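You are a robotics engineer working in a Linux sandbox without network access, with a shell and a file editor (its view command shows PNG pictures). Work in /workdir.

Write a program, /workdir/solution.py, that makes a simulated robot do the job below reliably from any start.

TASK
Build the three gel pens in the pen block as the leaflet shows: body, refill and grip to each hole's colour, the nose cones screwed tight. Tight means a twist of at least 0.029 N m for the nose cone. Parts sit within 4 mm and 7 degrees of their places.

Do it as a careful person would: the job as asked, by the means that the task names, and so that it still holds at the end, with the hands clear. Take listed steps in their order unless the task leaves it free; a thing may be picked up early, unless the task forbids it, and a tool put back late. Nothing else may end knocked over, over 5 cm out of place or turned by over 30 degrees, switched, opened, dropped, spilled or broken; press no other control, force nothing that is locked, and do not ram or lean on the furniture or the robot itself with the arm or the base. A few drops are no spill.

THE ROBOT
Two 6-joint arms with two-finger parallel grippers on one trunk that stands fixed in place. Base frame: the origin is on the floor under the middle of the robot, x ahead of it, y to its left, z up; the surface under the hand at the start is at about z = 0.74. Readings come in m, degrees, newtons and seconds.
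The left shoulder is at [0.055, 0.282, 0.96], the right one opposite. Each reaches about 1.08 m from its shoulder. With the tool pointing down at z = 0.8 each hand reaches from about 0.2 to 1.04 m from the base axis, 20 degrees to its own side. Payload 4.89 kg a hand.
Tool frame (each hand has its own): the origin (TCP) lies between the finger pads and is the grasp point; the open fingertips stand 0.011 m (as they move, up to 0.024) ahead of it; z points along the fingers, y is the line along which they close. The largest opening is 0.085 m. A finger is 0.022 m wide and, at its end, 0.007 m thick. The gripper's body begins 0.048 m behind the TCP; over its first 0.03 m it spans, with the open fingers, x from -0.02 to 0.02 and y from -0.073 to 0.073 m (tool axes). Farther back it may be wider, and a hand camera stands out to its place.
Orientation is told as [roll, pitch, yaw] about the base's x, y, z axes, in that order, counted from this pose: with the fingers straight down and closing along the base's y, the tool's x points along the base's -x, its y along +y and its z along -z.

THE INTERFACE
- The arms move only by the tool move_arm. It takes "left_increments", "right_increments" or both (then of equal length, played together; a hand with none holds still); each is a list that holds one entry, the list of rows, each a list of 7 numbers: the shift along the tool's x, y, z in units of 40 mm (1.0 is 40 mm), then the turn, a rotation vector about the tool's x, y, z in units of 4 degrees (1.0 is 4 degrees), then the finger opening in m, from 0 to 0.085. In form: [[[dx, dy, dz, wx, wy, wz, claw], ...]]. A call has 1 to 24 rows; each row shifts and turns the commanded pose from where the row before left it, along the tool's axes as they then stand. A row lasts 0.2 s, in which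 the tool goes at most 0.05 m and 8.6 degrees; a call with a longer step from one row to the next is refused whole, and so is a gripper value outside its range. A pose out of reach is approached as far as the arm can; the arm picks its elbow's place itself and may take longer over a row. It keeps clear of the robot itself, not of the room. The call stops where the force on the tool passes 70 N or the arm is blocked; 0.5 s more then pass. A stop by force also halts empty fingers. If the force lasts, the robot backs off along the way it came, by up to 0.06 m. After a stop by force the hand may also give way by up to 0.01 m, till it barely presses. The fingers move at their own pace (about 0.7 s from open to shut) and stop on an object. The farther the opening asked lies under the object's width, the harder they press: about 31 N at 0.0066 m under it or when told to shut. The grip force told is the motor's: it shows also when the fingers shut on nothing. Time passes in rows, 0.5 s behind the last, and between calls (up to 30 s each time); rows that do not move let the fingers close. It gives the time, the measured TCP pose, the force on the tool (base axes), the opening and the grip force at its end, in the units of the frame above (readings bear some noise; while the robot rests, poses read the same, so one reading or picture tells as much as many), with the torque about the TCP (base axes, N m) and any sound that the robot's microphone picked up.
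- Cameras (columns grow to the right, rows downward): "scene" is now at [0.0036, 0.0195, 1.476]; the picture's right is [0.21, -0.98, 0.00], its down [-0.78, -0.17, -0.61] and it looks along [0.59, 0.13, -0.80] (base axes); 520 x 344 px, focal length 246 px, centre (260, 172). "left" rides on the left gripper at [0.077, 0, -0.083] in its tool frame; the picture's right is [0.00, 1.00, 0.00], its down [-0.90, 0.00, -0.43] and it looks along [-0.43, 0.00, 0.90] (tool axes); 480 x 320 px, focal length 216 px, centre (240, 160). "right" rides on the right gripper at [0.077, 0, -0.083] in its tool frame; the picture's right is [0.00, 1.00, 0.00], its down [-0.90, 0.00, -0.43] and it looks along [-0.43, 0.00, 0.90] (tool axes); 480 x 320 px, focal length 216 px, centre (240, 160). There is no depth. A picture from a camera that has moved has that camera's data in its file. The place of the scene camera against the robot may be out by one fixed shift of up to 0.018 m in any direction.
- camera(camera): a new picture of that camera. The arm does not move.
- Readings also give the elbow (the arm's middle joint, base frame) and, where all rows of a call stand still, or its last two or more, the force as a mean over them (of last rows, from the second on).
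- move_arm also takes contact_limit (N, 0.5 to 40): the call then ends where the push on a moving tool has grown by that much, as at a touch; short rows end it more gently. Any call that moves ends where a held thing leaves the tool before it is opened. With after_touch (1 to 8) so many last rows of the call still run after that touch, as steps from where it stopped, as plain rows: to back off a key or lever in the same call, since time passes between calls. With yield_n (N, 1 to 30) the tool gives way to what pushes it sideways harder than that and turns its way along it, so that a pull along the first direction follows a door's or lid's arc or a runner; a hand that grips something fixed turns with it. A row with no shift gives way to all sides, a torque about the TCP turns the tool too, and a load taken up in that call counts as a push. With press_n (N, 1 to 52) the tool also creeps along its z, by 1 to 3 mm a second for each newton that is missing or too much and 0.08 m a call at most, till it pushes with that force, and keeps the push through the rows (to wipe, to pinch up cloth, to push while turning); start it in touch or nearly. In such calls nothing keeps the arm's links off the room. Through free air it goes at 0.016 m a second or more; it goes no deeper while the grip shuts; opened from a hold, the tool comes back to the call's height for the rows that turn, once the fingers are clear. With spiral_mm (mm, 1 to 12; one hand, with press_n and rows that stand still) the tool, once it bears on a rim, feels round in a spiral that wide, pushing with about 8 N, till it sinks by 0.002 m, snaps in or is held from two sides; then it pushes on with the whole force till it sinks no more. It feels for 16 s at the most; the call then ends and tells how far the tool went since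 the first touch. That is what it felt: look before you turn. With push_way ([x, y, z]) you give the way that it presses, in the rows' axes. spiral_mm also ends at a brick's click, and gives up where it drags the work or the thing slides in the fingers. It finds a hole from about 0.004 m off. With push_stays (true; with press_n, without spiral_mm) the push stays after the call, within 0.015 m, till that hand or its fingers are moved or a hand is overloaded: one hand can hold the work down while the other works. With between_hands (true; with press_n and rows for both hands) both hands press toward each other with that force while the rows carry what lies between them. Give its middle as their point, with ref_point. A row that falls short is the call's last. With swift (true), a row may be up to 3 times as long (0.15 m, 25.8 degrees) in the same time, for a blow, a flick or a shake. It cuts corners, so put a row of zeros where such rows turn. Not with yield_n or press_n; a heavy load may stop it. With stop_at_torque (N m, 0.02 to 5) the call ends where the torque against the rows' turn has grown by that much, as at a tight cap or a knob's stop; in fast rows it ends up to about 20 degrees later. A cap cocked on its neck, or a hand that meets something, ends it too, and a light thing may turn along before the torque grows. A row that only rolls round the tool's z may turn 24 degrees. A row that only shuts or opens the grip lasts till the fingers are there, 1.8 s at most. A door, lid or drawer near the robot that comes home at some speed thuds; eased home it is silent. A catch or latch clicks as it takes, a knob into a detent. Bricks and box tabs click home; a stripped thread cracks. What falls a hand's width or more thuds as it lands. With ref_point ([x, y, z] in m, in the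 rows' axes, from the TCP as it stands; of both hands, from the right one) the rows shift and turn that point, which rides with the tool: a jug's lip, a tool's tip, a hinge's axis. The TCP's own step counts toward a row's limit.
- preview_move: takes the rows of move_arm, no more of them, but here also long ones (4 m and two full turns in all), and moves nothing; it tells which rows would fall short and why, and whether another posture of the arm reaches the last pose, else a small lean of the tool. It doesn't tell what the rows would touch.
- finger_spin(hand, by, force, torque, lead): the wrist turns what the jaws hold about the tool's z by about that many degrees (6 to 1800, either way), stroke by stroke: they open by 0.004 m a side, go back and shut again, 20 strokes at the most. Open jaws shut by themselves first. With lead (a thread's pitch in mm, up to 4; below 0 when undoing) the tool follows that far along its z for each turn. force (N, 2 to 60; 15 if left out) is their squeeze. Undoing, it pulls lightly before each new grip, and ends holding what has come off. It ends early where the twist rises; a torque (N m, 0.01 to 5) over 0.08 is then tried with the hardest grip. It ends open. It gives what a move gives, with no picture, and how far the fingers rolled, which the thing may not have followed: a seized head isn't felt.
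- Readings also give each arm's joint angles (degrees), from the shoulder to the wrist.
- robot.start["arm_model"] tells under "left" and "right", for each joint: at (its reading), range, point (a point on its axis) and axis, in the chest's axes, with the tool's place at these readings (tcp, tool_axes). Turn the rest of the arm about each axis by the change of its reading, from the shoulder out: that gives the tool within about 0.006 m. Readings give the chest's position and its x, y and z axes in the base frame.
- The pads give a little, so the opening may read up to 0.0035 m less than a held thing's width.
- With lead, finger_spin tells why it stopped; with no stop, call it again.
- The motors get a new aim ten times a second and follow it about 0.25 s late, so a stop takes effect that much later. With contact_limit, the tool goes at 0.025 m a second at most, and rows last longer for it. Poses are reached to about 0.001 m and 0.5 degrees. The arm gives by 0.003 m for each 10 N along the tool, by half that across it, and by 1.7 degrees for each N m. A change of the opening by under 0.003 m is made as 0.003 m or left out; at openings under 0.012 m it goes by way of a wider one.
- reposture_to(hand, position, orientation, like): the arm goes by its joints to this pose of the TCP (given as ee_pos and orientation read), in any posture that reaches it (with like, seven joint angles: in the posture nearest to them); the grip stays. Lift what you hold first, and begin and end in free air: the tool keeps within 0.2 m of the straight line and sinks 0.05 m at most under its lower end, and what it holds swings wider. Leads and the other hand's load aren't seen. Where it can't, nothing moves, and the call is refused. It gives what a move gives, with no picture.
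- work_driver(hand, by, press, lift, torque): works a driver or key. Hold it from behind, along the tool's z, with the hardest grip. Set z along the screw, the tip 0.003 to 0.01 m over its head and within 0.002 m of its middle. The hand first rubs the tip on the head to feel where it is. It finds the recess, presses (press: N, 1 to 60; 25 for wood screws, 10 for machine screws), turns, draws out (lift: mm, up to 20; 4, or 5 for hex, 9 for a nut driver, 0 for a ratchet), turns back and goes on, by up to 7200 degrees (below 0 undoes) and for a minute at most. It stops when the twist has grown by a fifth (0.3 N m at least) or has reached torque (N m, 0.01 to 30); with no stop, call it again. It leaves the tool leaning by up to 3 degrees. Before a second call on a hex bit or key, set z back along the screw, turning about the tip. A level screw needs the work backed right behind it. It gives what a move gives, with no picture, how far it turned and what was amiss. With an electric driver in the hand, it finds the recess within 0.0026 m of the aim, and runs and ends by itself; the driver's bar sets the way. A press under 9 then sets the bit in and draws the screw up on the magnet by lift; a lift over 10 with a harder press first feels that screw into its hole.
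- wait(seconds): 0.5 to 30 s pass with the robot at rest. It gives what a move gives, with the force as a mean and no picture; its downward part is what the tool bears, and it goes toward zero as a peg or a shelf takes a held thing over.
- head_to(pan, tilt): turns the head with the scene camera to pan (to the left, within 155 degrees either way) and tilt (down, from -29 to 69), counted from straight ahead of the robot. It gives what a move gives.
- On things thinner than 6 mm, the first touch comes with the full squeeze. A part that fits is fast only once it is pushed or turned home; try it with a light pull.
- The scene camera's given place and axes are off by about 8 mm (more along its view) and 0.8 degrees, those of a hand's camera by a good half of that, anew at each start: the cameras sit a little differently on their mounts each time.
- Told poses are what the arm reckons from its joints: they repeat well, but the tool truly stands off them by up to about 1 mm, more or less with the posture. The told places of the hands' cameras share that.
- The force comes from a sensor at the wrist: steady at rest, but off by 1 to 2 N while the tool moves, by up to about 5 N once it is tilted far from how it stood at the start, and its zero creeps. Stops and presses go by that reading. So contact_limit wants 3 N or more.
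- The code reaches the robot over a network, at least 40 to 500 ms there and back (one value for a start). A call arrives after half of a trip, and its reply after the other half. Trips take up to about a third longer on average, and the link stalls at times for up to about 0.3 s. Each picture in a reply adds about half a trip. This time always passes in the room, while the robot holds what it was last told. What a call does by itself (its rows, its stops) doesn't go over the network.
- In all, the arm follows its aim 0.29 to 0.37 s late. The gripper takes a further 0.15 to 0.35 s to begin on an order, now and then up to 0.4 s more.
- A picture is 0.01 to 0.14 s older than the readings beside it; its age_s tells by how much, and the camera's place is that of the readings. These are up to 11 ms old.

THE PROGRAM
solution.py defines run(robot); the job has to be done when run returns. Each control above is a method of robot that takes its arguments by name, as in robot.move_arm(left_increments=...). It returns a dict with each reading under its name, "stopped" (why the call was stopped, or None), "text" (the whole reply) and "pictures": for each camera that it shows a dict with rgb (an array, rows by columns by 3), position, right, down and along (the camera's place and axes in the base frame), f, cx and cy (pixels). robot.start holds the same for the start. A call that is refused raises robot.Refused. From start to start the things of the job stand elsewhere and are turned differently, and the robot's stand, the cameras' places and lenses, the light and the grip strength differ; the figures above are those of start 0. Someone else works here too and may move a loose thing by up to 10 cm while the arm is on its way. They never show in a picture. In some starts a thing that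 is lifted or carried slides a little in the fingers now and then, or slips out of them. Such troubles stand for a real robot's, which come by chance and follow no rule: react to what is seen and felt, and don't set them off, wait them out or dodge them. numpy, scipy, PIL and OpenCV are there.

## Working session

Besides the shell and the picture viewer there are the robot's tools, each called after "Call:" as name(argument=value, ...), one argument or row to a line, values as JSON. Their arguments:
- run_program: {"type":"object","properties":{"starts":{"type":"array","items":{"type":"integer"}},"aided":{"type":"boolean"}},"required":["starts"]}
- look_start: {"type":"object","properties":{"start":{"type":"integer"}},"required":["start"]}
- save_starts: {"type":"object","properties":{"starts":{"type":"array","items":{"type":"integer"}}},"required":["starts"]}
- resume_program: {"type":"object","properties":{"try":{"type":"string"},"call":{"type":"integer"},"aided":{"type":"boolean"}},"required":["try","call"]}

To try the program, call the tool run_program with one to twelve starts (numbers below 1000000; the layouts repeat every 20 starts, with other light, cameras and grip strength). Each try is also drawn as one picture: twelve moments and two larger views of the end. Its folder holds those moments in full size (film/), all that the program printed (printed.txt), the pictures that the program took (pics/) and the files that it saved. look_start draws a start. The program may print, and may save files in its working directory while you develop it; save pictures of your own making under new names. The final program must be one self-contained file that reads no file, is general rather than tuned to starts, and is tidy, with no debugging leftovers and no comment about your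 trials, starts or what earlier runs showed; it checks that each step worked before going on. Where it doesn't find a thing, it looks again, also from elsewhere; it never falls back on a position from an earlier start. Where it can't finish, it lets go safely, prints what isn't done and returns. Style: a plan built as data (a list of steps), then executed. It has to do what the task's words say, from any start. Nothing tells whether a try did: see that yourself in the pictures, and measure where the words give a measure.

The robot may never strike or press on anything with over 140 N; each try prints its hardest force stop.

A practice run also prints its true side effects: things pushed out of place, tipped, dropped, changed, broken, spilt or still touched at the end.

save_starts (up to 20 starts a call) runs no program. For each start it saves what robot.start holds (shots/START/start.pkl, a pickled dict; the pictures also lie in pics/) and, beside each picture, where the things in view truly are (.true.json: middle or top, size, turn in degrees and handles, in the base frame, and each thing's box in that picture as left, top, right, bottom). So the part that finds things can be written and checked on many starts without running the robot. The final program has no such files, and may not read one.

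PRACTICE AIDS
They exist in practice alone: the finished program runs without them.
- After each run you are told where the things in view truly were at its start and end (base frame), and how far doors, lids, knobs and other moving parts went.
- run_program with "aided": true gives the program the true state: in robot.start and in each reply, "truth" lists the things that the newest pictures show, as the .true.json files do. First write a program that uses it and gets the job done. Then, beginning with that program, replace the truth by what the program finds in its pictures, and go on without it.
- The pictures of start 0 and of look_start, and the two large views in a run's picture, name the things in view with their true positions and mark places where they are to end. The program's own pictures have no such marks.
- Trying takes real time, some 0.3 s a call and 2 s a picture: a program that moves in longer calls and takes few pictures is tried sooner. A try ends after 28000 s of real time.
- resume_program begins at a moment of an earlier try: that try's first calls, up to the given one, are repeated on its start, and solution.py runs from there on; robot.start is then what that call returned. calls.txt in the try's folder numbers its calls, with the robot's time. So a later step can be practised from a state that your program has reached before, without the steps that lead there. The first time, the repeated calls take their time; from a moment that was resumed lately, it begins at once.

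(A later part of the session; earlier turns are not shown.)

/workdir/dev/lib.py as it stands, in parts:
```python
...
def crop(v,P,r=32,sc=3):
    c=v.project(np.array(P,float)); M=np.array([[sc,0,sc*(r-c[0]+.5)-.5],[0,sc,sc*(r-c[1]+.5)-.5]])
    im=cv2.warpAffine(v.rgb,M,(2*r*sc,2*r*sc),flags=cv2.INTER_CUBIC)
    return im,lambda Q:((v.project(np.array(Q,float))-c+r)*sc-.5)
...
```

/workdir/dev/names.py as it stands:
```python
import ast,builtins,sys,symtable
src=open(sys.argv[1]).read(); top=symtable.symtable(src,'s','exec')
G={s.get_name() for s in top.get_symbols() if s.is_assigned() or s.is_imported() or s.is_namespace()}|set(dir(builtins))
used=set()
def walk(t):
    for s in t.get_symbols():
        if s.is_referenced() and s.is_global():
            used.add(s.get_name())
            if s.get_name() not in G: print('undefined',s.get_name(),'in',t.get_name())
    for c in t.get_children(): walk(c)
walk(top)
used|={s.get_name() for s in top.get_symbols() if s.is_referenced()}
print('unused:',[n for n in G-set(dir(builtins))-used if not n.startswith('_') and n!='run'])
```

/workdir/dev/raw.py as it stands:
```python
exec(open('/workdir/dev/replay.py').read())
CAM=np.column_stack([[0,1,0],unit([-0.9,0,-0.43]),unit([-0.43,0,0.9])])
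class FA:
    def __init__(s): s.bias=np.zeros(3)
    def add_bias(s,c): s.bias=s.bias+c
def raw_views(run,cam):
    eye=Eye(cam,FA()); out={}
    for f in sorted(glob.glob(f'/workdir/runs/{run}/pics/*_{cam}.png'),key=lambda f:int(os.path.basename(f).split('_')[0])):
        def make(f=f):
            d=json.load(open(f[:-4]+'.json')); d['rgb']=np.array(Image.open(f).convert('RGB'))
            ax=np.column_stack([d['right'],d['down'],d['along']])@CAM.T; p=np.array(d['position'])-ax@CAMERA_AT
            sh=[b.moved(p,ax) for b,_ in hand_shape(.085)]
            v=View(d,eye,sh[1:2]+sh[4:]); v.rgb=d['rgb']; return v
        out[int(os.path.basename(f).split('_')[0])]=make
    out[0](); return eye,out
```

View /tmp/m.png

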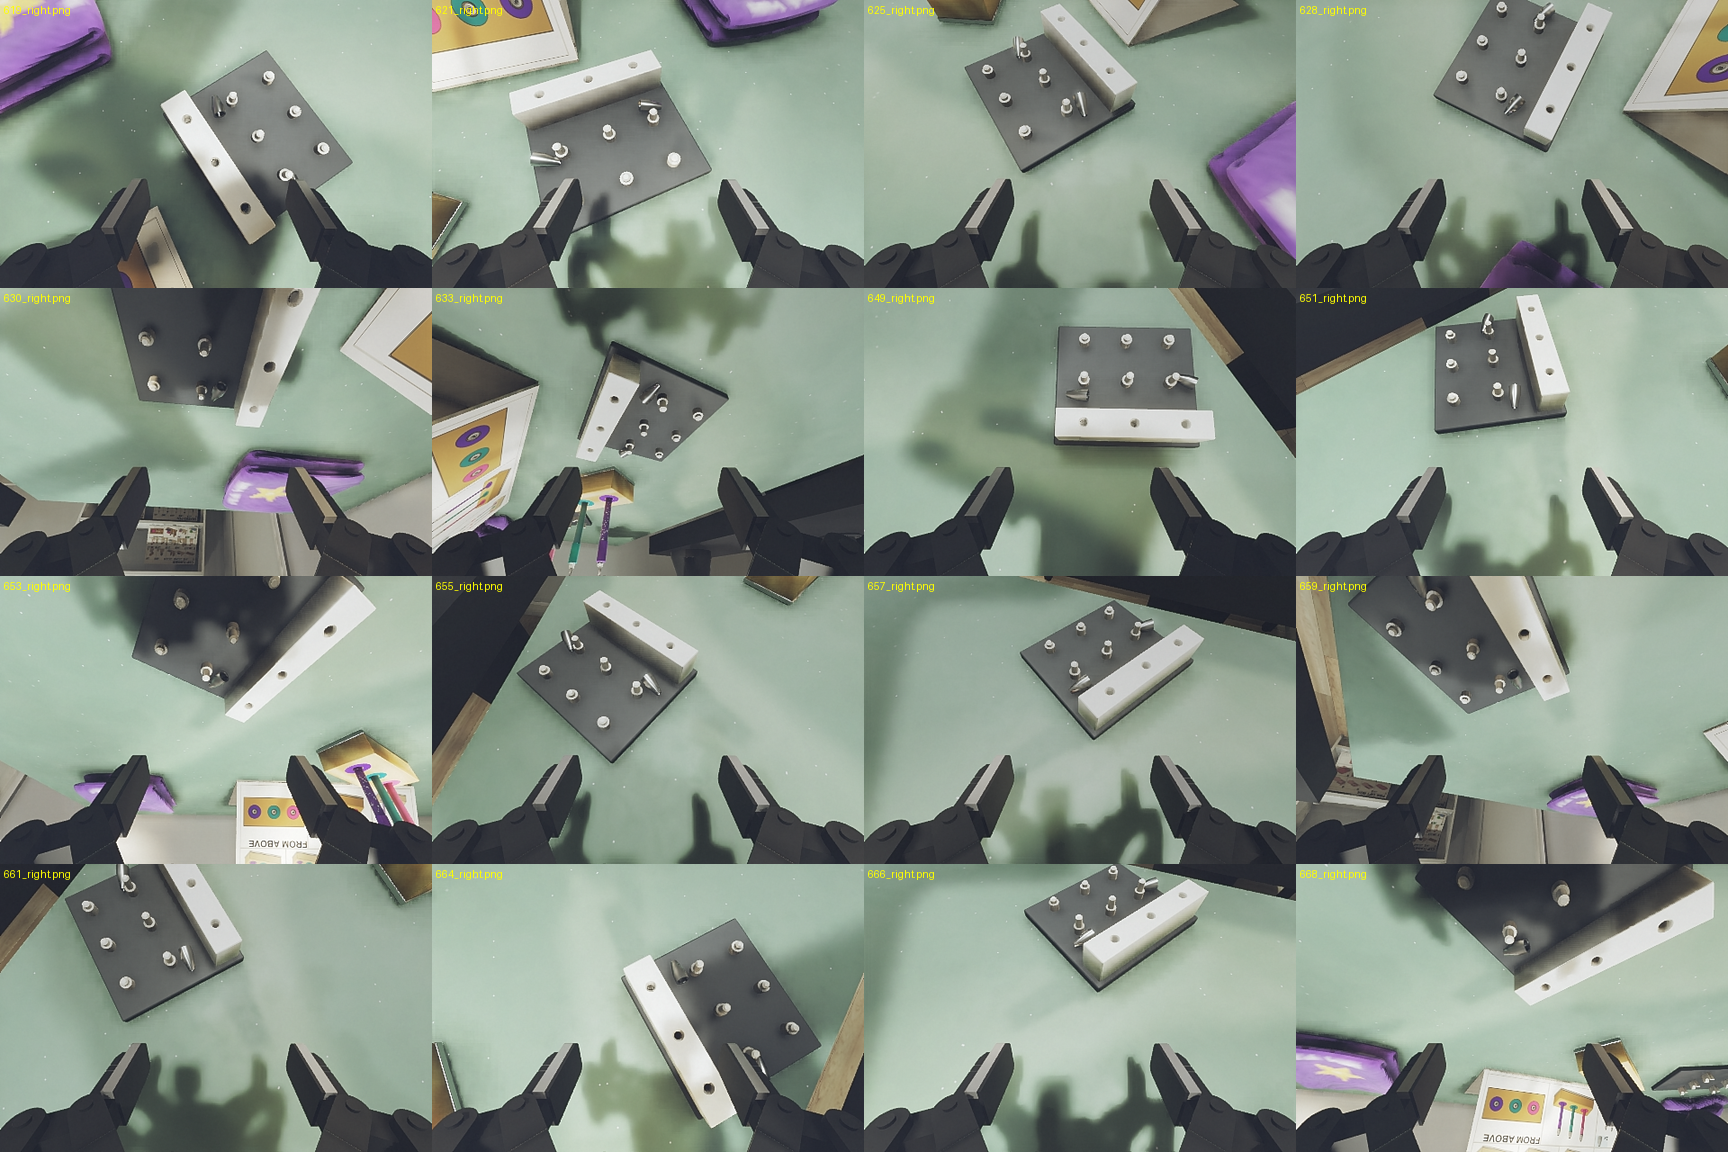

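View /tmp/m2.png

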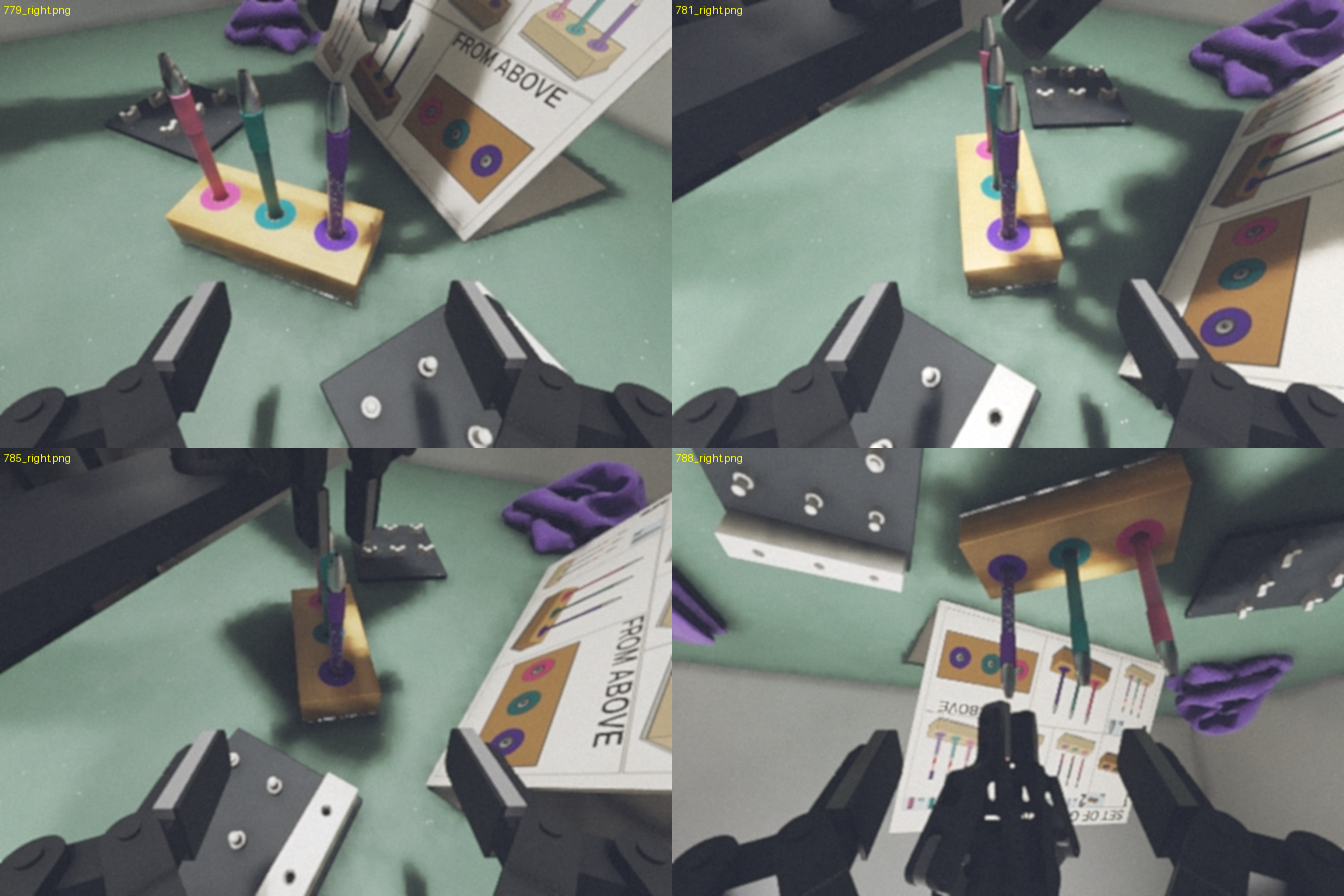

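```bash
cd /workdir && grep -n "def \|^class " src/p6_builder.py src/p5_choices.py | head -120; python3 - <<'E'
from PIL import Image
import glob
f=sorted(glob.glob('/workdir/runs/036_start150/film/*.png'))[-1]
im=Image.open(f); print(f,im.size)
w,h=im.size
im.crop((int(w*.42),int(h*.28),int(w*.72),int(h*.62))).resize((936,700),Image.LANCZOS).save('/tmp/m2.png')
E
```

```text
src/p6_builder.py:11:class Builder:
src/p6_builder.py:14:    def __init__(self, robot):
src/p6_builder.py:26:    def other(self, arm):
src/p6_builder.py:29:    def nearer(self, point):
src/p6_builder.py:32:    def held(self, arm):
src/p6_builder.py:35:    def obstacles(self, arm, but=None):
src/p6_builder.py:39:    def travel(self, arm, position, axes, boxes=None):
src/p6_builder.py:53:    def go(self, arm, position, axes):
src/p6_builder.py:60:    def park(self, arm):
src/p6_builder.py:65:    def check_load(self, arm):
src/p6_builder.py:70:    def view(self, arm, picture=None):
src/p6_builder.py:75:    def look(self, arm, marks, count, distance, slant=(0, 45), places=((0, -0.2),)):
src/p6_builder.py:104:    def open_wide(self, arm):
src/p6_builder.py:114:    def lay_out(self):
src/p6_builder.py:130:    def calibrate(self, side):
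src/p6_builder.py:154:    def survey(self, middle, reach=0.17, distance=0.29, faint=None):
src/p6_builder.py:162:    def follow_stands(self, views, middle, reach):
src/p6_builder.py:169:    def take_stock(self, name):
src/p6_builder.py:175:    def candidates(self, kind, colour):
src/p6_builder.py:177:        def drawback(part):
src/p6_builder.py:184:    def search(self, kind, colour, faint=None):
src/p6_builder.py:198:    def locate(self, kind, colour):
src/p6_builder.py:225:    def untried(self, grasps):
src/p6_builder.py:232:    def team_for(self, part, colour):
src/p6_builder.py:251:    def pick(self, arm, part, grasp, least_opening):
src/p6_builder.py:283:    def put_aside(self, arm):
src/p6_builder.py:296:        def serves(place):
src/p6_builder.py:306:    def set_down(self, arm, position):
src/p6_builder.py:316:    def fetch(self, kind, colour):
src/p6_builder.py:328:    def move_aside(self, part, grasps, boxes):
src/p6_builder.py:340:    def holds_for(self, helper, colour, but=None):
src/p6_builder.py:343:    def seating(self, worker, load, colour, holds, but=None):
src/p6_builder.py:358:    def sight_pen(self, arm, colour, count, part=None):
src/p6_builder.py:373:    def blockers(self, arm):
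src/p6_builder.py:377:    def hold(self, helper, holds):
src/p6_builder.py:395:    def let_go(self):
src/p6_builder.py:401:    def measure_load(self, worker, views):
src/p6_builder.py:416:    def line_up(self, worker, colour):
src/p6_builder.py:433:    def insert(self, worker, colour):
src/p6_builder.py:439:        def bottom():
src/p6_builder.py:443:        def lower_to(height, speed, limit):
src/p6_builder.py:459:    def put_on(self, worker, colour):
src/p6_builder.py:483:    def mount(self, kind, colour):
src/p6_builder.py:510:    def draw_refill(self, colour):
src/p6_builder.py:521:    def close_from_above(self, colour, rise=0.0):
src/p6_builder.py:543:    def screwing(self, worker, colour):
src/p6_builder.py:556:    def push_grip_home(self, colour, rise):
src/p6_builder.py:562:    def screw(self, colour):
src/p6_builder.py:587:    def spin(self, worker, colour, degrees, torque, height):
src/p6_builder.py:597:    def back_off(self):
src/p6_builder.py:612:    def clear_hands(self):
src/p6_builder.py:626:class Step:
src/p6_builder.py:648:def attempt(builder, skill, *arguments):
src/p6_builder.py:657:def work_through(builder, steps):
src/p6_builder.py:677:def run(robot):
src/p5_choices.py:14:class Grasp:
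src/p5_choices.py:23:def pad_span(load, shift=0.0):
src/p5_choices.py:31:def holds(part):
src/p5_choices.py:55:def aligned(load, axis, spins):
src/p5_choices.py:60:def pen_grasps(part):
src/p5_choices.py:71:def any_grasps(part):
src/p5_choices.py:92:def drawing_grasps(refill):
src/p5_choices.py:102:def best_grasp(arm, grasps, boxes, least_gap, least_merit=-np.inf):
src/p5_choices.py:126:def resting_places(arm, spots, boxes):
src/p5_choices.py:145:def rim_height(kind):
src/p5_choices.py:149:def tool_position(load, axes, seat, bottom):
src/p5_choices.py:154:def deepest(load):
src/p5_choices.py:162:def hover_height(kind):
src/p5_choices.py:167:def screwing_position(body):
src/p5_choices.py:172:def ease(gaps, spare):
src/p5_choices.py:177:def seatings(arm, load, seat, boxes):
src/p5_choices.py:198:def side_holds(body):
src/p5_choices.py:205:def clear_holds(arm, holds, boxes):
src/p5_choices.py:216:class Teamwork:
src/p5_choices.py:223:def viewpoints(arm, marks, distance, place, slant, boxes, blockers):
/workdir/runs/036_start150/film/11_2167s.png (640, 400)
```

View /tmp/m2.png

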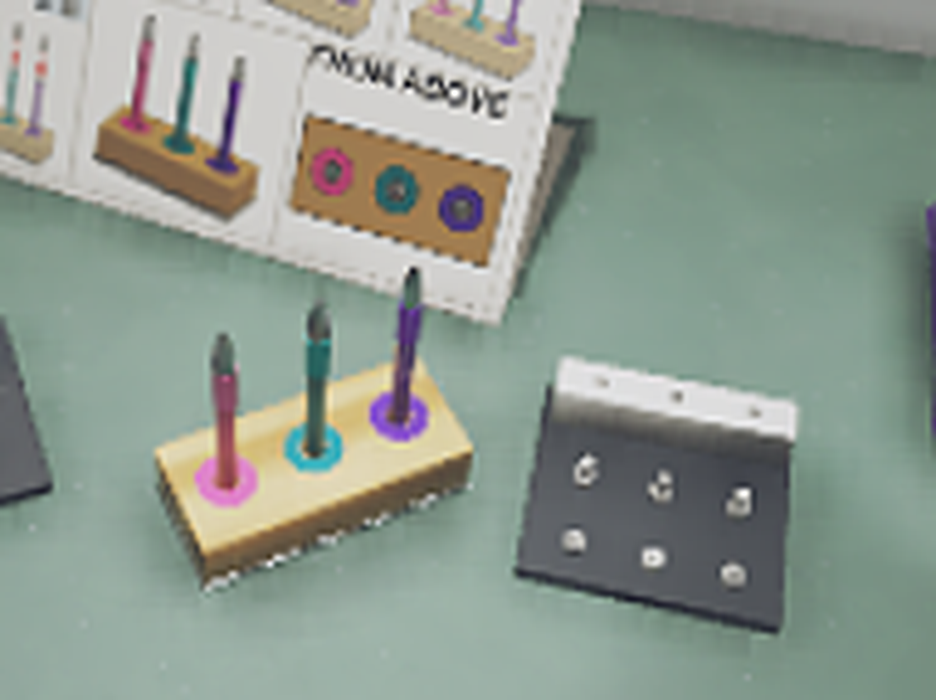

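```bash
cd /workdir && sed -n 1,340p src/p6_builder.py
```

```text
# ---------------------------------------------------------------- the work

CALIBRATION_PLACES = ((0, -0.1), (0.35, -0.25), (-0.35, -0.3), (0, 0.1), (-0.4, -0.05), (0.4, -0.05), (0, -0.35))
SCREW_OPENING = 0.022
TWIST = 0.075       # N m at the wrist, well over the 0.029 that counts as tight
THREAD_DEGREES = 1080


class Builder:
    """The robot's skills for this job. Each one raises Trouble where what it sees or feels is amiss."""

    def __init__(self, robot):
        self.robot, self.bench = robot, Bench()
        self.left, self.right = Arm(robot, "left"), Arm(robot, "right")
        self.eyes = {arm: Eye(arm.name, arm) for arm in (self.left, self.right)}
        self.holding = None
        self.last_seen = {}
        self.failed_grasps = []
        self.barred = []    # places on the way to which an arm was stopped
        self.rolled = dict.fromkeys(COLOURS, 0.0)

    # ---- moving and looking

    def other(self, arm):
        return self.right if arm is self.left else self.left

    def nearer(self, point):
        return self.left if point[1] > 0.12 else self.right

    def held(self, arm):
        return arm.load.moved(arm.position, arm.axes)

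    def obstacles(self, arm, but=None):
        other = self.other(arm)
        return self.bench.boxes(but) + other.shape() + (self.held(other).boxes() if other.load else [])

    def travel(self, arm, position, axes, boxes=None):
        """Goes to a pose round all that is known. Tells whether there was a way."""
        boxes = self.obstacles(arm) if boxes is None else boxes
        legs = arm.route(position, axes, boxes, 0.018) or arm.route(position, axes, boxes, 0.008)
        for leg in legs or ():
            stopped = arm.follow(*leg)
            self.check_load(arm)
            if stopped == OUT_OF_REACH:
                return False
            if stopped:
                self.barred.append(position)
                raise Trouble(f"the {arm.name} arm was stopped on its way: {stopped}")
        return legs is not None

    def go(self, arm, position, axes):
        """Goes to a pose, if need be after the other arm has made way."""
        if not self.travel(arm, position, axes):
            self.park(self.other(arm))
            if not self.travel(arm, position, axes):
                raise Trouble(f"there is no clear way for the {arm.name} arm")

    def park(self, arm):
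        if dist(arm.aim, arm.home()[0]) > 0.01 and arm.load is None and not self.travel(arm, *arm.home()):
            arm.line(arm.aim + 0.03 * UP, speed=0.025, contact_limit=6)
            self.travel(arm, *arm.home())

    def check_load(self, arm):
        if arm.load is not None and arm.is_empty():
            name, self.last_seen[arm.load.kind], arm.load = arm.load.kind.name, arm.position, None
            raise Trouble(f"the {name} slipped out of the {arm.name} hand")

    def view(self, arm, picture=None):
        picture = picture or self.robot.camera(camera=arm.name)["pictures"][arm.name]
        shape = arm.shape()
        return View(picture, self.eyes[arm], shape[1:2] + shape[4:-6])

    def look(self, arm, marks, count, distance, slant=(0, 45), places=((0, -0.2),)):
        """Takes pictures of some points from as many different sides."""
        if arm.claw < WIDE:
            self.open_wide(arm)
        marks = marks if np.ndim(marks) == 2 else marks + np.vstack([0.007 * circle(4), 0.004 * UP])
        blockers = self.bench.blockers() + self.other(arm).shape()
        views, used = [], []
        for place in (places * count)[:count]:
            for stretch in (1, 1.25, 1.6):
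                positions, axes, sights, costs = viewpoints(
                    arm, marks, distance * stretch, place, slant, self.obstacles(arm), blockers)
                if len(costs) > 8:
                    break
            if not len(costs):
                continue
            costs = costs + 0.06 * np.abs(arm.chain.inverse(positions, axes)[0] - arm.q).sum(1)
            for spot in self.barred:
                costs = costs + 5 * ramp(np.linalg.norm(positions - spot, axis=1), 0.1, 0.05)
            for sight in used:
                costs = costs + 1.5 * ramp(np.degrees(np.arccos(np.clip(sights @ sight, -1, 1))), 55, 0) ** 2
            for best in np.argsort(costs)[:4]:
                if self.travel(arm, positions[best], axes[best]):
                    used.append(sights[best])
                    views.append(self.view(arm))
                    break
        if len(views) < min(count, 2):
            raise Trouble(f"the {arm.name} camera finds no place to look from")
        return views

    def open_wide(self, arm):
        if arm.load is not None:
            self.put_aside(arm)
        if arm.room(arm.aim[None], arm.aim_axes[None], WIDE, self.obstacles(arm))[0][0] < 0.004:
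            if not self.travel(arm, arm.aim + 0.08 * UP, arm.aim_axes):
                self.park(arm)
        arm.set_claw(WIDE)

    # ---- finding things

    def lay_out(self):
        """Finds the stands in the head's picture, with the arms out of the way."""
        for arm in (self.left, self.right):
            if self.eyes[arm].grey is None:
                self.view(arm, self.robot.start["pictures"][arm.name])
            if not self.travel(arm, *arm.home(), ROOM + self.other(arm).shape()):
                raise Trouble("the arms cannot get out of the way")
        pan, tilt = self.robot.start["head pan, tilt"]
        for aside in (0, 20, -20):
            if aside:
                self.robot.head_to(pan=pan + aside, tilt=tilt - 5)
            picture = self.robot.camera(camera="scene")["pictures"]["scene"]
            if self.bench.lay_out(View(picture, Eye("scene"), self.left.shape() + self.right.shape())):
                return
        raise Trouble("the stands are not all in view")

    def calibrate(self, side):
        """Finds how a hand's camera sits from the rings on the block. The left arm's readings set the frame."""
        arm, bench = getattr(self, side), self.bench
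        block, before = bench.block, bench.block.pose
        views = self.look(arm, block.middle(), 1, 0.3, slant=(0, 25))
        pose, score = block.search(views, before, 0.12)
        if score < block.least:
            raise Trouble("the block is not where it was")
        block.pose, block.seen_close = pose, True
        views += self.look(arm, block.place(block.spots), 7, 0.22, slant=(10, 50), places=CALIBRATION_PLACES)
        block.pose = block.refined(views, block.pose)[0]
        if block.fit_rings(views, calibrate=True) < 0.55 or len(views) < 5:
            self.eyes[arm].lens = np.zeros(6)
            arm.add_bias(-arm.bias)
            raise Trouble("the pictures of the block do not agree")
        if arm is self.left:
            bench.holes = block.holes(views)
        else:
            shift = at_height(block.pose - before, 0) * (flat_dist(block.pose, before) < 0.004)
            arm.add_bias(shift)
            block.pose = block.pose - shift
            bench.leaflet.pose, bench.leaflet.seen_close = bench.leaflet.refined(views, bench.leaflet.pose)[0], True
        self.park(arm)

    def survey(self, middle, reach=0.17, distance=0.29, faint=None):
        """Looks over a piece of the table and takes in the stands and the parts there."""
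        arm = self.nearer(middle)
        self.park(self.other(arm))
        views = self.look(arm, at_height(middle, PLATE_TOP), 5, distance, slant=(0, 38))
        self.follow_stands(views, middle, reach)
        self.bench.scan(views, middle, reach, faint)

    def follow_stands(self, views, middle, reach):
        """Refits the stands round a spot. Tells which of them have been moved."""
        bench = self.bench
        near = [stand for stand in (bench.board, bench.rest, bench.block)
                if flat_dist(stand.pose, middle) < min(reach + 0.08, 0.14)]
        return [stand for stand in near if bench.follow(stand, views) > 0.008]

    def take_stock(self, name):
        """Looks over one stand and the parts on and round it."""
        stand = getattr(self.bench, name)
        self.survey(stand.middle(), 0.17 if name == "board" else 0.09)
        self.park(self.nearer(stand.pose))

    def candidates(self, kind, colour):
        """The known loose parts that would do, those with the most room and the fewest failed grasps first."""
        def drawback(part):
            failures = sum(flat_dist(position, part.centre) < 0.02 for position, _ in self.failed_grasps)
            return 0.03 * failures - clearance(part.balls()[None] + (0, 0, 0.006, 0), self.bench.boxes(part)[1:])[0]

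        fitting = [part for part in self.bench.loose if part.kind is kind and part.colour in (colour, None)]
        return sorted(fitting, key=drawback)

    def search(self, kind, colour, faint=None):
        """Looks for a part where it was, round the stands, then all over. Tells whether it turned up."""
        bench = self.bench
        home = bench.rest if kind is BODY else bench.board
        places = [(self.last_seen[kind], 0.17)] if kind in self.last_seen else []
        places += [(home.middle(), 0.17), (bench.block.middle(), 0.17)]
        places += [(spot, 0.07) for spot in bench.board.place(lattice((-0.045, 0.045), (0.08,), TABLE))]
        places += [(spot, 0.17) for spot in lattice((0.42, 0.62), (0.05, -0.17, 0.27, -0.39, 0.49), TABLE)]
        for middle, reach in places:
            self.survey(middle, reach, 0.29 if reach > 0.1 else 0.22, faint)
            if self.candidates(kind, colour):
                return True
        return False

    def locate(self, kind, colour):
        """Finds a part and measures it from close by. Where no clear match holds up, a faint one will do."""
        faint = None
        for rounds in range(5):
            faint = kind if rounds > 1 else faint
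            while not self.candidates(kind, colour) and not self.search(kind, colour, faint):
                if faint:
                    raise Lost(f"no {kind.name} is to be found")
                faint = kind
            known = self.candidates(kind, colour)[0]
            arm, middle = self.nearer(known.centre), known.centre
            self.last_seen[kind] = middle
            self.park(self.other(arm))
            slant = (25, 60) if kind is REFILL and known.tilt() < 45 else (0, 48)
            views = self.look(arm, middle, 6 if kind is CONE else 3, 0.2, slant)
            for stand in self.follow_stands(views, middle, 0.04):
                self.survey(stand.middle())
                break
            else:
                self.bench.scan(views, middle, 0.04, faint)
                for part in self.candidates(kind, colour):
                    if dist(part.centre, middle) < 0.012:
                        return part
        raise Trouble(f"the {kind.name} keeps escaping a close look")

    # ---- picking up and putting down

    def untried(self, grasps):
        """The grasps, with those marked down that are like one that has failed."""
        for grasp, (position, axes) in product(grasps, self.failed_grasps):
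            if dist(grasp.position, position) < 0.006 and np.abs(np.diag(grasp.axes.T @ axes))[1:].min() > 0.95:
                grasp.merit -= 0.8
        return grasps

    def team_for(self, part, colour):
        """The best arm and grasp with which a part can go straight onto its pen, and their merit, or None."""
        by_lean, best = {}, None
        for grasp in sorted(self.untried(pen_grasps(part)), key=lambda grasp: -grasp.merit):
            by_lean.setdefault(tuple(np.round(grasp.load.axis, 2)), []).append(grasp)
        first = self.nearer(part.centre)
        for arm in (first, self.other(first)):
            other = self.other(arm)
            holds = self.holds_for(other, colour, part)
            boxes = self.bench.boxes(part) + other.parked_shape()
            for grasps in by_lean.values():
                grasp = best_grasp(arm, grasps, boxes, 0.0004, best[2] if best else -np.inf)
                team = grasp and self.seating(arm, grasp.load, colour, holds, part)
                if team and (best is None or grasp.merit + min(team.merit - 1, 0) > best[2]):
                    best = arm, grasp, grasp.merit + min(team.merit - 1, 0)
            if best is not None and best[2] > part.kind.good_grasp:
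                break
        return best

    def pick(self, arm, part, grasp, least_opening):
        """Takes a part and lifts it clear."""
        self.park(self.other(arm))
        top = part.centre[2] + abs(part.axis[2]) * part.kind.half
        lift = max(0.04, top - grasp.position[2] + 0.04) * UP
        arm.set_claw(grasp.opening)
        self.failed_grasps.append((grasp.position, grasp.axes))
        self.go(arm, grasp.position + lift, grasp.axes)
        beyond = 0.004 * part.lies_flat() * UP      # beside a thin thing the fingertips feel for the ground
        stopped = (arm.line(grasp.position + 0.012 * UP, speed=0.02, contact_limit=4)
                   or arm.line(grasp.position - beyond, speed=0.008, contact_limit=4))
        if stopped and arm.position[2] > grasp.position[2] + 0.002:
            arm.line(arm.aim + lift, speed=0.04)
            raise Trouble(f"the fingers met something on the way to the {part.kind.name}")
        if stopped:
            arm.line(arm.aim + (0.0006 if part.lies_flat() else 0.001) * UP)
        arm.set_claw(part.kind.claw)
        arm.least_opening = least_opening
        if arm.is_empty():
            arm.set_claw(grasp.opening)
            arm.line(arm.aim + lift, speed=0.04)
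            raise Trouble(f"the fingers closed beside the {part.kind.name}")
        self.bench.forget(part)
        off = arm.axes.T @ (grasp.position - arm.position) * (1, 0, 1)
        arm.load = replace(grasp.load, centre=grasp.load.centre + off)
        for _ in range(3):
            arm.line(arm.aim + (0.055 if part.kind is REFILL else 0.04) * UP, speed=0.03)
            self.check_load(arm)
            if clearance(self.held(arm).balls()[None], self.bench.boxes())[0] > 0.006:
                break
        self.failed_grasps.pop()

    def put_aside(self, arm):
        """Lays what the arm holds on the bare table, if possible so that it can go onto its pen from there."""
        bench, load, kind = self.bench, arm.load, arm.load.kind
        colour = load.colour or next(colour for colour in COLOURS if kind not in bench.built[colour])
        boxes = self.obstacles(arm)
        room = clearance(np.column_stack([bench.bare, np.zeros(len(bench.bare))])[:, None], boxes[1:], 0.12)
        wish = np.array([0.46, np.clip(arm.position[1], -0.1, 0.3), TABLE])
        spots = []
        for spot in bench.bare[np.argsort(np.linalg.norm(bench.bare - wish, axis=1) - 3 * room)[:60]]:
            if all(dist(spot, other) > 0.07 for other in spots):
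                spots.append(spot)
        places = list(resting_places(arm, spots[:4], boxes))

        def serves(place):
            pose = rested(kind, load.moved(*place).pose()[None], kind.lying_tilt, [])[0]
            team = self.team_for(Part(kind, load.colour, pose[:3], pose[3:]), colour)
            return team is not None and team[2] > kind.good_grasp

        for position, axes in chain(filter(serves, places[:14]), places[::3]):
            if self.travel(arm, position + 0.03 * UP, axes):
                return self.set_down(arm, position)
        raise Trouble(f"there is no place to put the {kind.name} down")

    def set_down(self, arm, position):
        """Lowers a part till it touches, and leaves it there."""
        if (arm.line(position + 0.008 * UP, speed=0.02, contact_limit=4)
                or arm.line(position, speed=0.008, contact_limit=3)):
            arm.line(arm.aim + 0.001 * UP)
        part, arm.load = self.held(arm), None
        self.bench.loose.append(replace(part, leaning=False))
        arm.set_claw(max(arm.opening, 2 * max(part.kind.radii)) + 0.012)
        arm.line(arm.aim + 0.05 * UP, speed=0.04)

    def fetch(self, kind, colour):
        """Gets a part into a hand, by way of the bare table where it leans or is hemmed in."""
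        for moves in range(4):
            part = self.locate(kind, colour)
            team = None if part.leaning and kind is CONE and moves < 2 else self.team_for(part, colour)
            in_the_open = clearance(part.balls()[None], self.bench.boxes(part)[1:])[0] > 0.04
            if team and (team[2] > kind.good_grasp or moves > 1 or (in_the_open and moves)):
                self.pick(team[0], part, team[1], kind.least_opening)
                return team[0]
            self.move_aside(part, any_grasps(part), self.bench.boxes(part))
        raise Trouble(f"the {kind.name} does not come to lie well")

    def move_aside(self, part, grasps, boxes):
        """Takes a part in the best of these grasps and lays it on the bare table."""
        grasps, first = self.untried(grasps), self.nearer(part.centre)
        for arm in (first, self.other(first)):
            grasp = best_grasp(arm, grasps, boxes + self.other(arm).parked_shape(), -0.002)
            if grasp:
                self.pick(arm, part, grasp, min(part.kind.least_opening, part.kind.claw + 0.003))
                return self.put_aside(arm)
        raise Trouble(f"the {part.kind.name} cannot be reached")

    # ---- at the block

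    def holds_for(self, helper, colour, but=None):
```

```bash
cd /workdir && sed -n 1,143p src/p5_choices.py; cat dev/debug.py; cat dev/bench_of.py
```

```text
# ---------------------------------------------------------------- choosing poses

NECK_TOP, HOLE_MOUTH = 0.884, 0.782
# Per kind: the stations at which the pads may end below, the span that they can grip, and a full grip's length.
GRIPPING = {BODY: ((-0.028, -0.018, -0.008), (-0.059, 0.032), 0.022),
            REFILL: ((0.0, 0.012), (-0.05, 0.0375), 0.022),
            GRIP: ((-0.007, -0.002, 0.002, 0.006), (-0.014, 0.014), 0.013),
            CONE: ((-0.0118,), (-0.011, -0.005), 0.006)}


@dataclass
class Grasp:
    """A pose of the open hand round a part, and how the part then lies in the tool's axes."""
    position: np.ndarray
    axes: np.ndarray
    opening: float
    load: Part
    merit: float = 0.0


def pad_span(load, shift=0.0):
    """The stations between which a held part's axis runs over the pads."""
    tip = fingertip(2 * max(load.kind.radii))
    centre = (load.centre + shift * np.cross(load.axis, (0, 1, 0)))[::2]
    ends = (np.array([[-PAD_HALF_WIDTH, tip - PAD_LENGTH], [PAD_HALF_WIDTH, tip]]) - centre) / (load.axis[::2] + 1e-9)
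    return ends.min(0).max(), ends.max(0).min()


def holds(part):
    """Ways to have a part between the pads so that it can go onto a pen, each with its merit."""
    lower_ends, (low, high), full = GRIPPING[part.kind]
    if part.kind is CONE and part.tilt() < 30:
        lower_ends = (0.0013 - CONE.half,)
    tip = np.array([0, 0, fingertip(2 * max(part.kind.radii))])
    offsets, doubt, least_cover = np.arange(-0.02, 0.0201, 0.002), 0.002, 0.5 * full
    if part.lies_flat():    # the pads' lowest corner passes the axis only as far as the ground allows
        offsets, doubt, least_cover = max(part.kind.radii) - np.array([0.0007, 0.0017]), 0.0, 0.003
    for lean, offset, lower_end in product(range(-90, 91, 15), offsets, lower_ends):
        axis = attitude(0, lean).T @ UP
        if part.lies_flat():
            offset = np.sign(axis[0]) * (PAD_HALF_WIDTH * abs(axis[2]) - offset)
        load = replace(part, centre=tip + offset * np.cross(axis, (0, 1, 0)), axis=axis)
        load.centre = load.centre + (pad_span(load)[0] - lower_end) * axis
        spans = np.array([pad_span(load, shift) for shift in (-doubt, 0, doubt)])
        cover = (np.minimum(spans[:, 1], high) - np.maximum(spans[:, 0], low)).min()
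        if cover > least_cover:
            wander = np.abs(spans[:, 0] - lower_end).max() * (part.kind is CONE)
            off_middle = abs(load.point(np.clip(spans[1].mean(), low, high))[0])
            insecure = 0.8 * (part.kind is CONE and abs(lean) > 60)
            yield load, 1.5 * min(cover / full, 1) - 150 * wander - 25 * off_middle - 0.5 * (lean / 90) ** 2 - insecure


def aligned(load, axis, spins):
    """Tool axes that bring a held part onto an axis, turned about it by each of the spins."""
    return turn(np.radians(spins)[:, None] * axis) @ frame_along(axis) @ frame_along(load.axis).T


def pen_grasps(part):
    """Grasps of a part from which it can go straight onto a pen."""
    grasps = []
    for (load, merit), sign in product(holds(part), (1, -1) if part.kind is GRIP else (1,)):
        for axes in aligned(load, sign * part.axis, np.arange(0, 360, 15)):
            if axes[2, 2] < -0.4:
                merit_here = merit - 0.5 * (angle_between(axes[:, 2], -UP) / 90) ** 2 - 0.8 * abs(axes[2, 1])
                grasps.append(Grasp(part.centre - axes @ load.centre, axes, 2 * max(part.kind.radii), load, merit_here))
    return grasps


def any_grasps(part):
    """Grasps that serve to lift a part out of a tight place: across it, end to end or in between."""
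    grasps, kind = [], part.kind
    for yaw, pitch in product(bearing(part.axis) + np.arange(0, 360, 15), range(-45, 46, 15)):
        axes = attitude(yaw, pitch)
        endwise = abs(part.axis @ axes[:, 1])
        if kind.is_long and endwise > 0.1:
            continue
        width = 2 * (endwise * kind.half + np.sqrt(max(1 - endwise ** 2, 0)) * max(kind.radii))
        middle = part.point(-0.004 * (kind is CONE) * (1 - endwise)) + 0.007 * abs(part.axis[2]) * (kind is GRIP) * UP
        askew = np.sin(2 * np.arccos(min(endwise / max(np.hypot(*part.axis[:2]), 0.3), 1)))
        stations = np.arange(0.006 - kind.half, 0.058 if kind is BODY else 0.035, 0.008) if kind.is_long else (0,)
        asides = (-0.008, 0, 0.008) if kind.is_long else (-0.008, -0.004, 0, 0.004, 0.008)
        for station, aside, depth in product(stations, asides, (0.0005, 0.002, 0.004, 0.007)):
            position = middle + station * part.axis - axes @ (aside, 0, fingertip(width) - depth)
            merit = (1 + 150 * min(depth, 0.004) - 50 * abs(aside) - 8 * abs(station)
                     - 1.2 * askew - 0.3 * endwise - 0.3 * abs(pitch) / 45)
            grasps.append(Grasp(position, axes, width, part.moved(-axes.T @ position, axes.T), merit))
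    return grasps


def drawing_grasps(refill):
    """Slanting grasps of a refill in its body, with the pads' lowest corner just over the neck."""
    grasps, width = [], 2 * max(REFILL.radii)
    for axes in (attitude(yaw, pitch) for yaw in range(0, 360, 15) for pitch in (-45, 45)):
        corner = -np.sign(axes[2, 0]) * PAD_HALF_WIDTH, 0, fingertip(width)
        position = at_height(refill.centre, NECK_TOP + 0.0025) - axes @ corner
        grasps.append(Grasp(position, axes, width, refill.moved(-axes.T @ position, axes.T)))
    return grasps


def best_grasp(arm, grasps, boxes, least_gap, least_merit=-np.inf):
    """The best grasp that the arm reaches from above with room round the fingers, or None."""
    grasps = sorted(grasps, key=lambda grasp: -grasp.merit)
    positions, axes, widths = columns((grasp.position, grasp.axes, round(grasp.opening, 3)) for grasp in grasps)
    tips = positions[:, None] + lattice((-0.011, 0.011), (-0.008, 0, 0.008), 0.024) @ axes.transpose(0, 2, 1)
    hopeful = clearance(np.concatenate([tips, np.zeros((len(grasps), 6, 1))], 2), boxes) > least_gap - 0.001
    order = np.flatnonzero(hopeful & (arm.chain.inverse(positions, axes)[1] > 4))[:3000]
    best = None
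    for chunk in np.array_split(order, len(order) // 100 + 1):
        if not len(chunk) or grasps[chunk[0]].merit + 1.6 < least_merit:
            break
        for width, slack in product(np.unique(widths[chunk]), (0.009, 0.005)):
            left = chunk[widths[chunk] == width]
            gaps = np.full(len(left), 0.003)
            for opening, lift in ((width + slack, 0), (width, 0), (width + slack, 0.012), (width + slack, 0.04)):
                gaps = np.minimum(gaps, arm.room(positions[left] + lift * UP, axes[left], opening, boxes)[0])
                left, gaps = left[gaps > least_gap], gaps[gaps > least_gap]
            for i, gap in zip(left, gaps):
                if grasps[i].merit + 350 * gap + 70 * slack > least_merit:
                    least_merit = grasps[i].merit + 350 * gap + 70 * slack
                    best = replace(grasps[i], opening=width + slack, merit=least_merit)
    return best


def resting_places(arm, spots, boxes):
    """Poses in which the arm can lay its load down at the spots, those first from which it is likely taken up well."""
    load, pads = arm.load, hand_balls(arm.opening)
    tilts = sorted((attitude(0, pitch) for pitch in range(-65, 66, 5)),
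                   key=lambda tilt: abs(angle_between(tilt @ load.axis, UP) - load.kind.lying_tilt) + 20 * tilt[2, 2])
    if not load.kind.is_long and arm.axes[2, 2] < -0.5:
        tilts = [arm.axes] + tilts
    for tilt, spot in product(tilts[:3], spots):
        axes = np.array([yawed(yaw) @ tilt for yaw in range(0, 360, 20)])
        positions = spot - (axes @ load.centre) * (1, 1, 0)
        lowest = min(gap_below(load.kind, load.moved(positions[0], axes[0]).pose()[None], [])[0],
                     (pads[:, :3] @ tilt[2] - pads[:, 3]).min() - 0.0005)
        positions = positions - (lowest - 0.0005) * UP
        merits = ease(*arm.room(positions + 0.03 * UP, axes, arm.opening + 0.012, boxes, load))
        retakes = np.array([attitude(bearing(-axis), -45) for axis in axes @ load.axis])
        merits += ease(*arm.room(spot + 0.012 * UP - 0.03 * retakes[:, :, 2], retakes, 0.026, boxes[1:])).clip(0)
        yield from ((positions[i], axes[i]) for i in np.argsort(-merits)[::5] if merits[i] > 0.5)



# ======== development only
import time as _time, traceback as _tb, pickle as _pk
np.set_printoptions(precision=1, suppress=True, linewidth=200)
_N = {BODY: 'gel pen body', REFILL: 'gel refill', GRIP: 'pen grip', CONE: 'nose cone'}
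_CAP = 4200
class _Cut(BaseException): pass
class _Spy:
    def __init__(s, robot):
        s.r = robot; s.start = robot.start; s.Refused = robot.Refused; s.truth = []; s.t = 0; s.n = 0; s.pics = 0; s.looks = []; s.step = ''; s.bad = 0
    def __getattr__(s, name):
        f = getattr(s.r, name)
        def call(**k):
            if s.t > _CAP or s.bad > 24: raise _Cut()
            s.n += 1; o = f(**k); s.t = o.get('t', s.t)
            if name == 'camera': s.pics += 1
            if o.get('truth'): s.truth = o['truth']
            txt = o.get('text', '')
            extra = [l for l in txt.split('\n') if 'sound' in l.lower() or 'first touch' in l or 'rolled' in l or 'twist' in l or 'out of reach' in l or 'heard' in l]
            if (o.get('stopped') or extra or 'spiral_mm' in k) and 'left_ee_pos' in o:
                h = 'left' if ('left_increments' in k or k.get('hand') == 'left') else 'right'
                st = str(o.get('stopped')); st = 'touch' if 'changed by' in st else 'sank' if 'sank' in st else st[:70]
                _log(f"   {name} {h} {np.array(o[h+'_ee_pos'])*1000} op={o[h+'_opening']} F={o[h+'_ft_force']} Mz={o[h+'_moment'][2]} stop={st} {[e[-130:] for e in extra]}")
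            return o
        return call
_S = [None]
def _log(t): print(f"[{_S[0].n} p{_S[0].pics} {_S[0].t:.0f}s] {t}", flush=True)
def _err(p):
    ts = [t for t in _S[0].truth if t['name'] == _N[p.kind]]
    if not ts: return ''
    t = min(ts, key=lambda t: dist(t['centre'], p.centre))
    return f"err {(p.centre - t['centre']) * 1000} truth tilt {t['tilt']}"
def _d(p): return f"{p.colour or ''} {p.kind.name} {(p.centre*1000)} tilt {p.tilt():.0f} hd {bearing(p.axis):.0f} sc {p.score:.2f}{' L'*p.leaning} {_err(p)}"
def _ser(o):
    if isinstance(o, Kind): return {'__k': KINDS.index(o)}
    if isinstance(o, (list, tuple)): return type(o)(_ser(x) for x in o)
    if isinstance(o, dict): return {k: _ser(v) for k, v in o.items()}
    if isinstance(o, (Bench, Stand, Part, Box, Arm, Chain, Eye)):
        return {'__c': type(o).__name__, **{k: _ser(v) for k, v in vars(o).items() if k not in ('robot', 'arm')}}
    return o.copy() if isinstance(o, np.ndarray) else o
def _wrap(owner, name, after=None, before=None):
    f = owner[name] if isinstance(owner, dict) else getattr(owner, name)
    def g(*a, **k):
        if before: _log(before(*a, **k))
        o = f(*a, **k)
        if after:
            t = after(o, *a, **k)
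            if t: _log(t)
        return o
    if isinstance(owner, dict): owner[name] = g
    else: setattr(owner, name, g)
def _meta(o, b, arm, *a): o.meta = (_S[0].pics, arm.position, arm.axes, arm.opening, _S[0].truth)
def _keep(o, b, arm, *a, **k):
    import sys
    _S[0].looks.append(dict(n=_S[0].n, step=_S[0].step, by=[sys._getframe(i).f_code.co_name for i in range(2, 8) if sys._getframe(i).f_code.co_name != 'g'],
        arm=arm.name, views=[v.meta for v in o], bench=_ser(b.bench), arms=_ser([b.left, b.right]), eye=_ser(b.eyes[arm])))
def _step(b, s, *a):
    if s != 'clear_hands': _S[0].step = ' '.join([s] + [getattr(x, 'name', x) for x in a])
    return f"== {s} {[getattr(x,'name',x) for x in a]} cpu {_time.process_time():.0f}"
def _bad(o, *a):
    if o: _S[0].bad += 1; return f"!!! {_S[0].step}: {o}"
_G = globals()
_wrap(Builder, 'view', _meta); _wrap(Builder, 'look', _keep)
_wrap(Builder, 'locate', lambda o, *a: ' located ' + _d(o))
_wrap(Builder, 'pick', lambda o, b, arm, *a: f'  picked op {arm.opening} sq {arm.squeeze}', lambda b, arm, p, g, l: f" pick {arm.name} at {g.position*1000} merit {g.merit:.2f} open {g.opening*1000:.0f} lean {np.degrees(np.arctan2(g.load.axis[0], -g.load.axis[2])):.0f} down {angle_between(g.axes[:,2],-UP):.0f} roll {np.degrees(np.arcsin(g.axes[2,1])):.0f} load {g.load.centre*1000}")
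_wrap(Builder, 'team_for', lambda o, *a: None if o and o[2] > 1.8 else f"  team {o and (o[0].name, round(float(o[2]),2))}")
_wrap(Builder, 'put_aside', None, lambda b, arm: ' put aside')
_wrap(Builder, 'search', None, lambda b, k, c, f=None: f' search {k.name} {c} {bool(f)}')
_wrap(Builder, 'survey', lambda o, b, m, *a, **k: f" survey {m[:2]*1000}: " + ', '.join(f"{(p.colour or '')[:2]}{p.kind.name[0]} {p.score:.2f}" for p in b.bench.loose))
_wrap(Builder, 'hold', lambda o, b, h, p: f"  hold {h.name} of {len(p)} best {p[0][2]:.2f} toward {bearing(h.axes[:,2]):.0f} pitch {angle_between(h.axes[:,2],-UP):.0f} op {h.opening} F {h.force}")
def _st(b, c):
    s = b.seat(BODY, c).centre
    return [(t['name'].split()[-1], round(t['centre'][2]*1000), *np.round((s - t['centre'])[:2]*1000).astype(int).tolist(), t['tilt']) for t in _S[0].truth if t['name'] in _N.values() and flat_dist(t['centre'], s) < .008]
_wrap(Bench, 'shows', lambda o, b, k, c, v, bl: f"  shows {k.name} n{len(v)} {o} {_st(b, c)}" + (f" rise {b.grip_rise(c, v, bl)*1000:.1f}" if k is GRIP else ''))
_wrap(Builder, 'close_from_above', lambda o, b, *a: f"  closed {o[0].name} at {o[0].position*1000} op {o[0].opening}")
_wrap(Builder, 'insert', lambda o, b, w, c: f"  inserted bottom {b.held(w).point(-w.load.kind.half)*1000} op {w.opening}", lambda b, w, c: f"  insert {w.name} at {w.position*1000} seat {b.bench.seat(w.load.kind, c).point(-w.load.kind.half)*1000} deepest {deepest(w.load)*1000:.1f}")
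_wrap(_G, 'fit_held', lambda o, p, pads, *a: f"  held moved {pads[1].T@(o.centre-p.centre)*1000} turned {angle_between(o.axis,p.axis):.1f} sc {o.score:.2f} {_err(o)} | assumed {_err(p)[:22]}")
_wrap(_G, 'slid', lambda o, p, *a: f'  slid {dist(o.centre,p.centre)*1000:.0f} {_err(o)}' if o is not p else None)
_wrap(_G, 'right_way_round', lambda o, p, *a: f'  flipped {p.kind.name}' if o is not p and p.tilt() < 30 else None)
_wrap(Builder, 'seating', lambda o, b, w, l, *a: f'  seating {o and round(float(o.merit),2)} load {l.centre*1000} {l.axis*10}' if w.load is not None else None)
_wrap(Bench, 'follow', lambda o, b, s, v: f"  {s.name} moved {o*1000:.0f}" if o > .003 else None)
_wrap(Block, 'fit_rings', lambda o, b, v, calibrate=False: f"  rings {o:.2f} n{len(v)} {b.pose[:2]*1000} bias {v[0].eye.arm.bias*1000}" if calibrate or o > .4 else None)
_wrap(_G, 'attempt', _bad, _step)
_run = run
def run(robot):
    import sys
    _S[0] = _Spy(robot); out = sys.stdout; sys.stdout = open('log.txt', 'w')
    try: _run(_S[0])
    except (Exception, _Cut): _tb.print_exc(file=sys.stdout, limit=-3)
    sys.stdout.close(); sys.stdout = out
    _pk.dump(_S[0].looks, open('looks.pkl', 'wb'))
    L = open('log.txt').read().strip().split('\n')
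    print(len([l for l in L if '!!!' in l or 'Trying again' in l]), 'troubles;', L[-1][:120], '; last:', _S[0].step)
exec(open('/workdir/dev/raw.py').read())
np.set_printoptions(precision=4,suppress=True,linewidth=200)
def tri(vs,px):
    A=np.zeros((3,3)); r=np.zeros(3)
    for v,p in zip(vs,px):
        d=unit(v.axes@np.array([*((np.array(p)-v.middle)/v.focal),1])); M=np.eye(3)-np.outer(d,d); A+=M; r+=M@v.position
    return np.linalg.solve(A,r)
def bench_of(run,t):
    B=Bench(); b=B.block; MK={}
    for cam in ('left','right'):
        eye,mk=raw_views(run,cam); ks=list(mk); vs=[mk[k]() for k in ks[1:9]]; before=b.pose; b.seen_close=False
        b.pose,sc=b.search(vs[:1],np.array(t),.12); b.pose=b.refined(vs,b.pose)[0]; b.fit_rings(vs,calibrate=True); MK.update({k:m for k,m in mk.items() if k})
        if cam=='left': B.holes=b.holes(vs)
        else:
            sh=at_height(b.pose-before,0); eye.arm.add_bias(sh); b.pose=b.pose-sh
    d=json.load(open(f'/workdir/runs/{run}/pics/004_scene.json')); d['rgb']=np.array(Image.open(f'/workdir/runs/{run}/pics/004_scene.png').convert('RGB'))
    b.seen_close=True
    for s in (B.board,B.rest,B.leaflet): s.seen_close=False
    B.lay_out(View(d,Eye('scene'))); B.leaflet.pose=B.leaflet.refined(vs,B.leaflet.pose)[0]; B.leaflet.seen_close=True; B.loose=[]
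    return B,MK
def zoom(vs,pt,half=40,sc=4,marks=(),out='/workdir/view/m.png',cols=4):
    from PIL import ImageDraw
    W=Image.new('RGB',(2*half*sc*min(cols,len(vs)),2*half*sc*((len(vs)+cols-1)//cols)))
    for k,v in enumerate(vs):
        c=np.int32(v.project(np.array(pt)[None])[0])-half
        im=Image.fromarray(v.rgb).crop((c[0],c[1],c[0]+2*half,c[1]+2*half)).resize((2*half*sc,)*2,Image.BICUBIC); d=ImageDraw.Draw(im)
        for m in marks:
            x,y=(v.project(np.array(m)[None])[0]-c)*sc; d.ellipse((x-2,y-2,x+2,y+2),fill=(255,255,0))
        W.paste(im,(2*half*sc*(k%cols),2*half*sc*(k//cols)))
    W.save(out)
```

```bash
cd /workdir && ls -t dev | head -40; grep -l "built" dev/*.py; cat dev/build.sh; sed -n 1,200p src/p2_motion.py | grep -n "def \|force" 
```

```text
smoke.py
debug.py
t_slide2.py
t_slide.py
t_wall.py
cmap.py
bench_of.py
t_cal.py
t_106.py
raw.py
flip.py
t_inv.py
t_dir4.py
t_dir3.py
t_dir2.py
t_dir.py
t_lying.py
showlook.py
drop.py
t_margin.py
x_slip.py
t_state.py
replay.py
picks.py
t_team.py
smokeall.sh
ed.py
lib.py
t_self2.py
e16.py
t_hold2.py
t_hold.py
build.sh
names.py
v5.py
t_self.py
e15.py
t_plan.py
t_false.py
t_scan.py
dev/e10.py
dev/e11.py
dev/e12.py
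dev/e13.py
dev/e14.py
dev/e7.py
dev/e8.py
dev/e9.py
dev/names.py
dev/t_106.py
dev/t_hold.py
dev/t_lying.py
dev/t_plan.py
dev/t_team.py
#!/bin/bash
cd /workdir; cat src/p[1-6]_*.py "$@" > solution.py; python -m py_compile solution.py && wc -l solution.py
python dev/names.py solution.py
11:    def __init__(self, robot, name):
21:    def read(self, reply):
22:        def value(key):
26:        self.opening, self.squeeze = float(value("opening")), float(value("grasp_force"))
27:        self.force, self.moment = value("ft_force"), value("moment")
30:    def is_empty(self):
34:    def add_bias(self, change):
37:    def rest_here(self, reply):
42:    def play(self, rows, **options):
47:    def set_claw(self, opening):
51:    def follow(self, positions, axes, speed=0.22, **options):
71:    def line(self, position, axes=None, speed=0.08, **options):
75:    def leg(self, start, goal):
86:    def shape(self, position=None, axes=None, opening=None):
94:    def room(self, positions, axes, opening, boxes, load=None):
115:    def home(self):
118:    def parked_shape(self):
121:    def waypoints(self, ends):
130:    def route(self, position, axes, boxes, berth):
136:        def are_clear(points, turns):
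142:        def clear_leg(start, goal):
```

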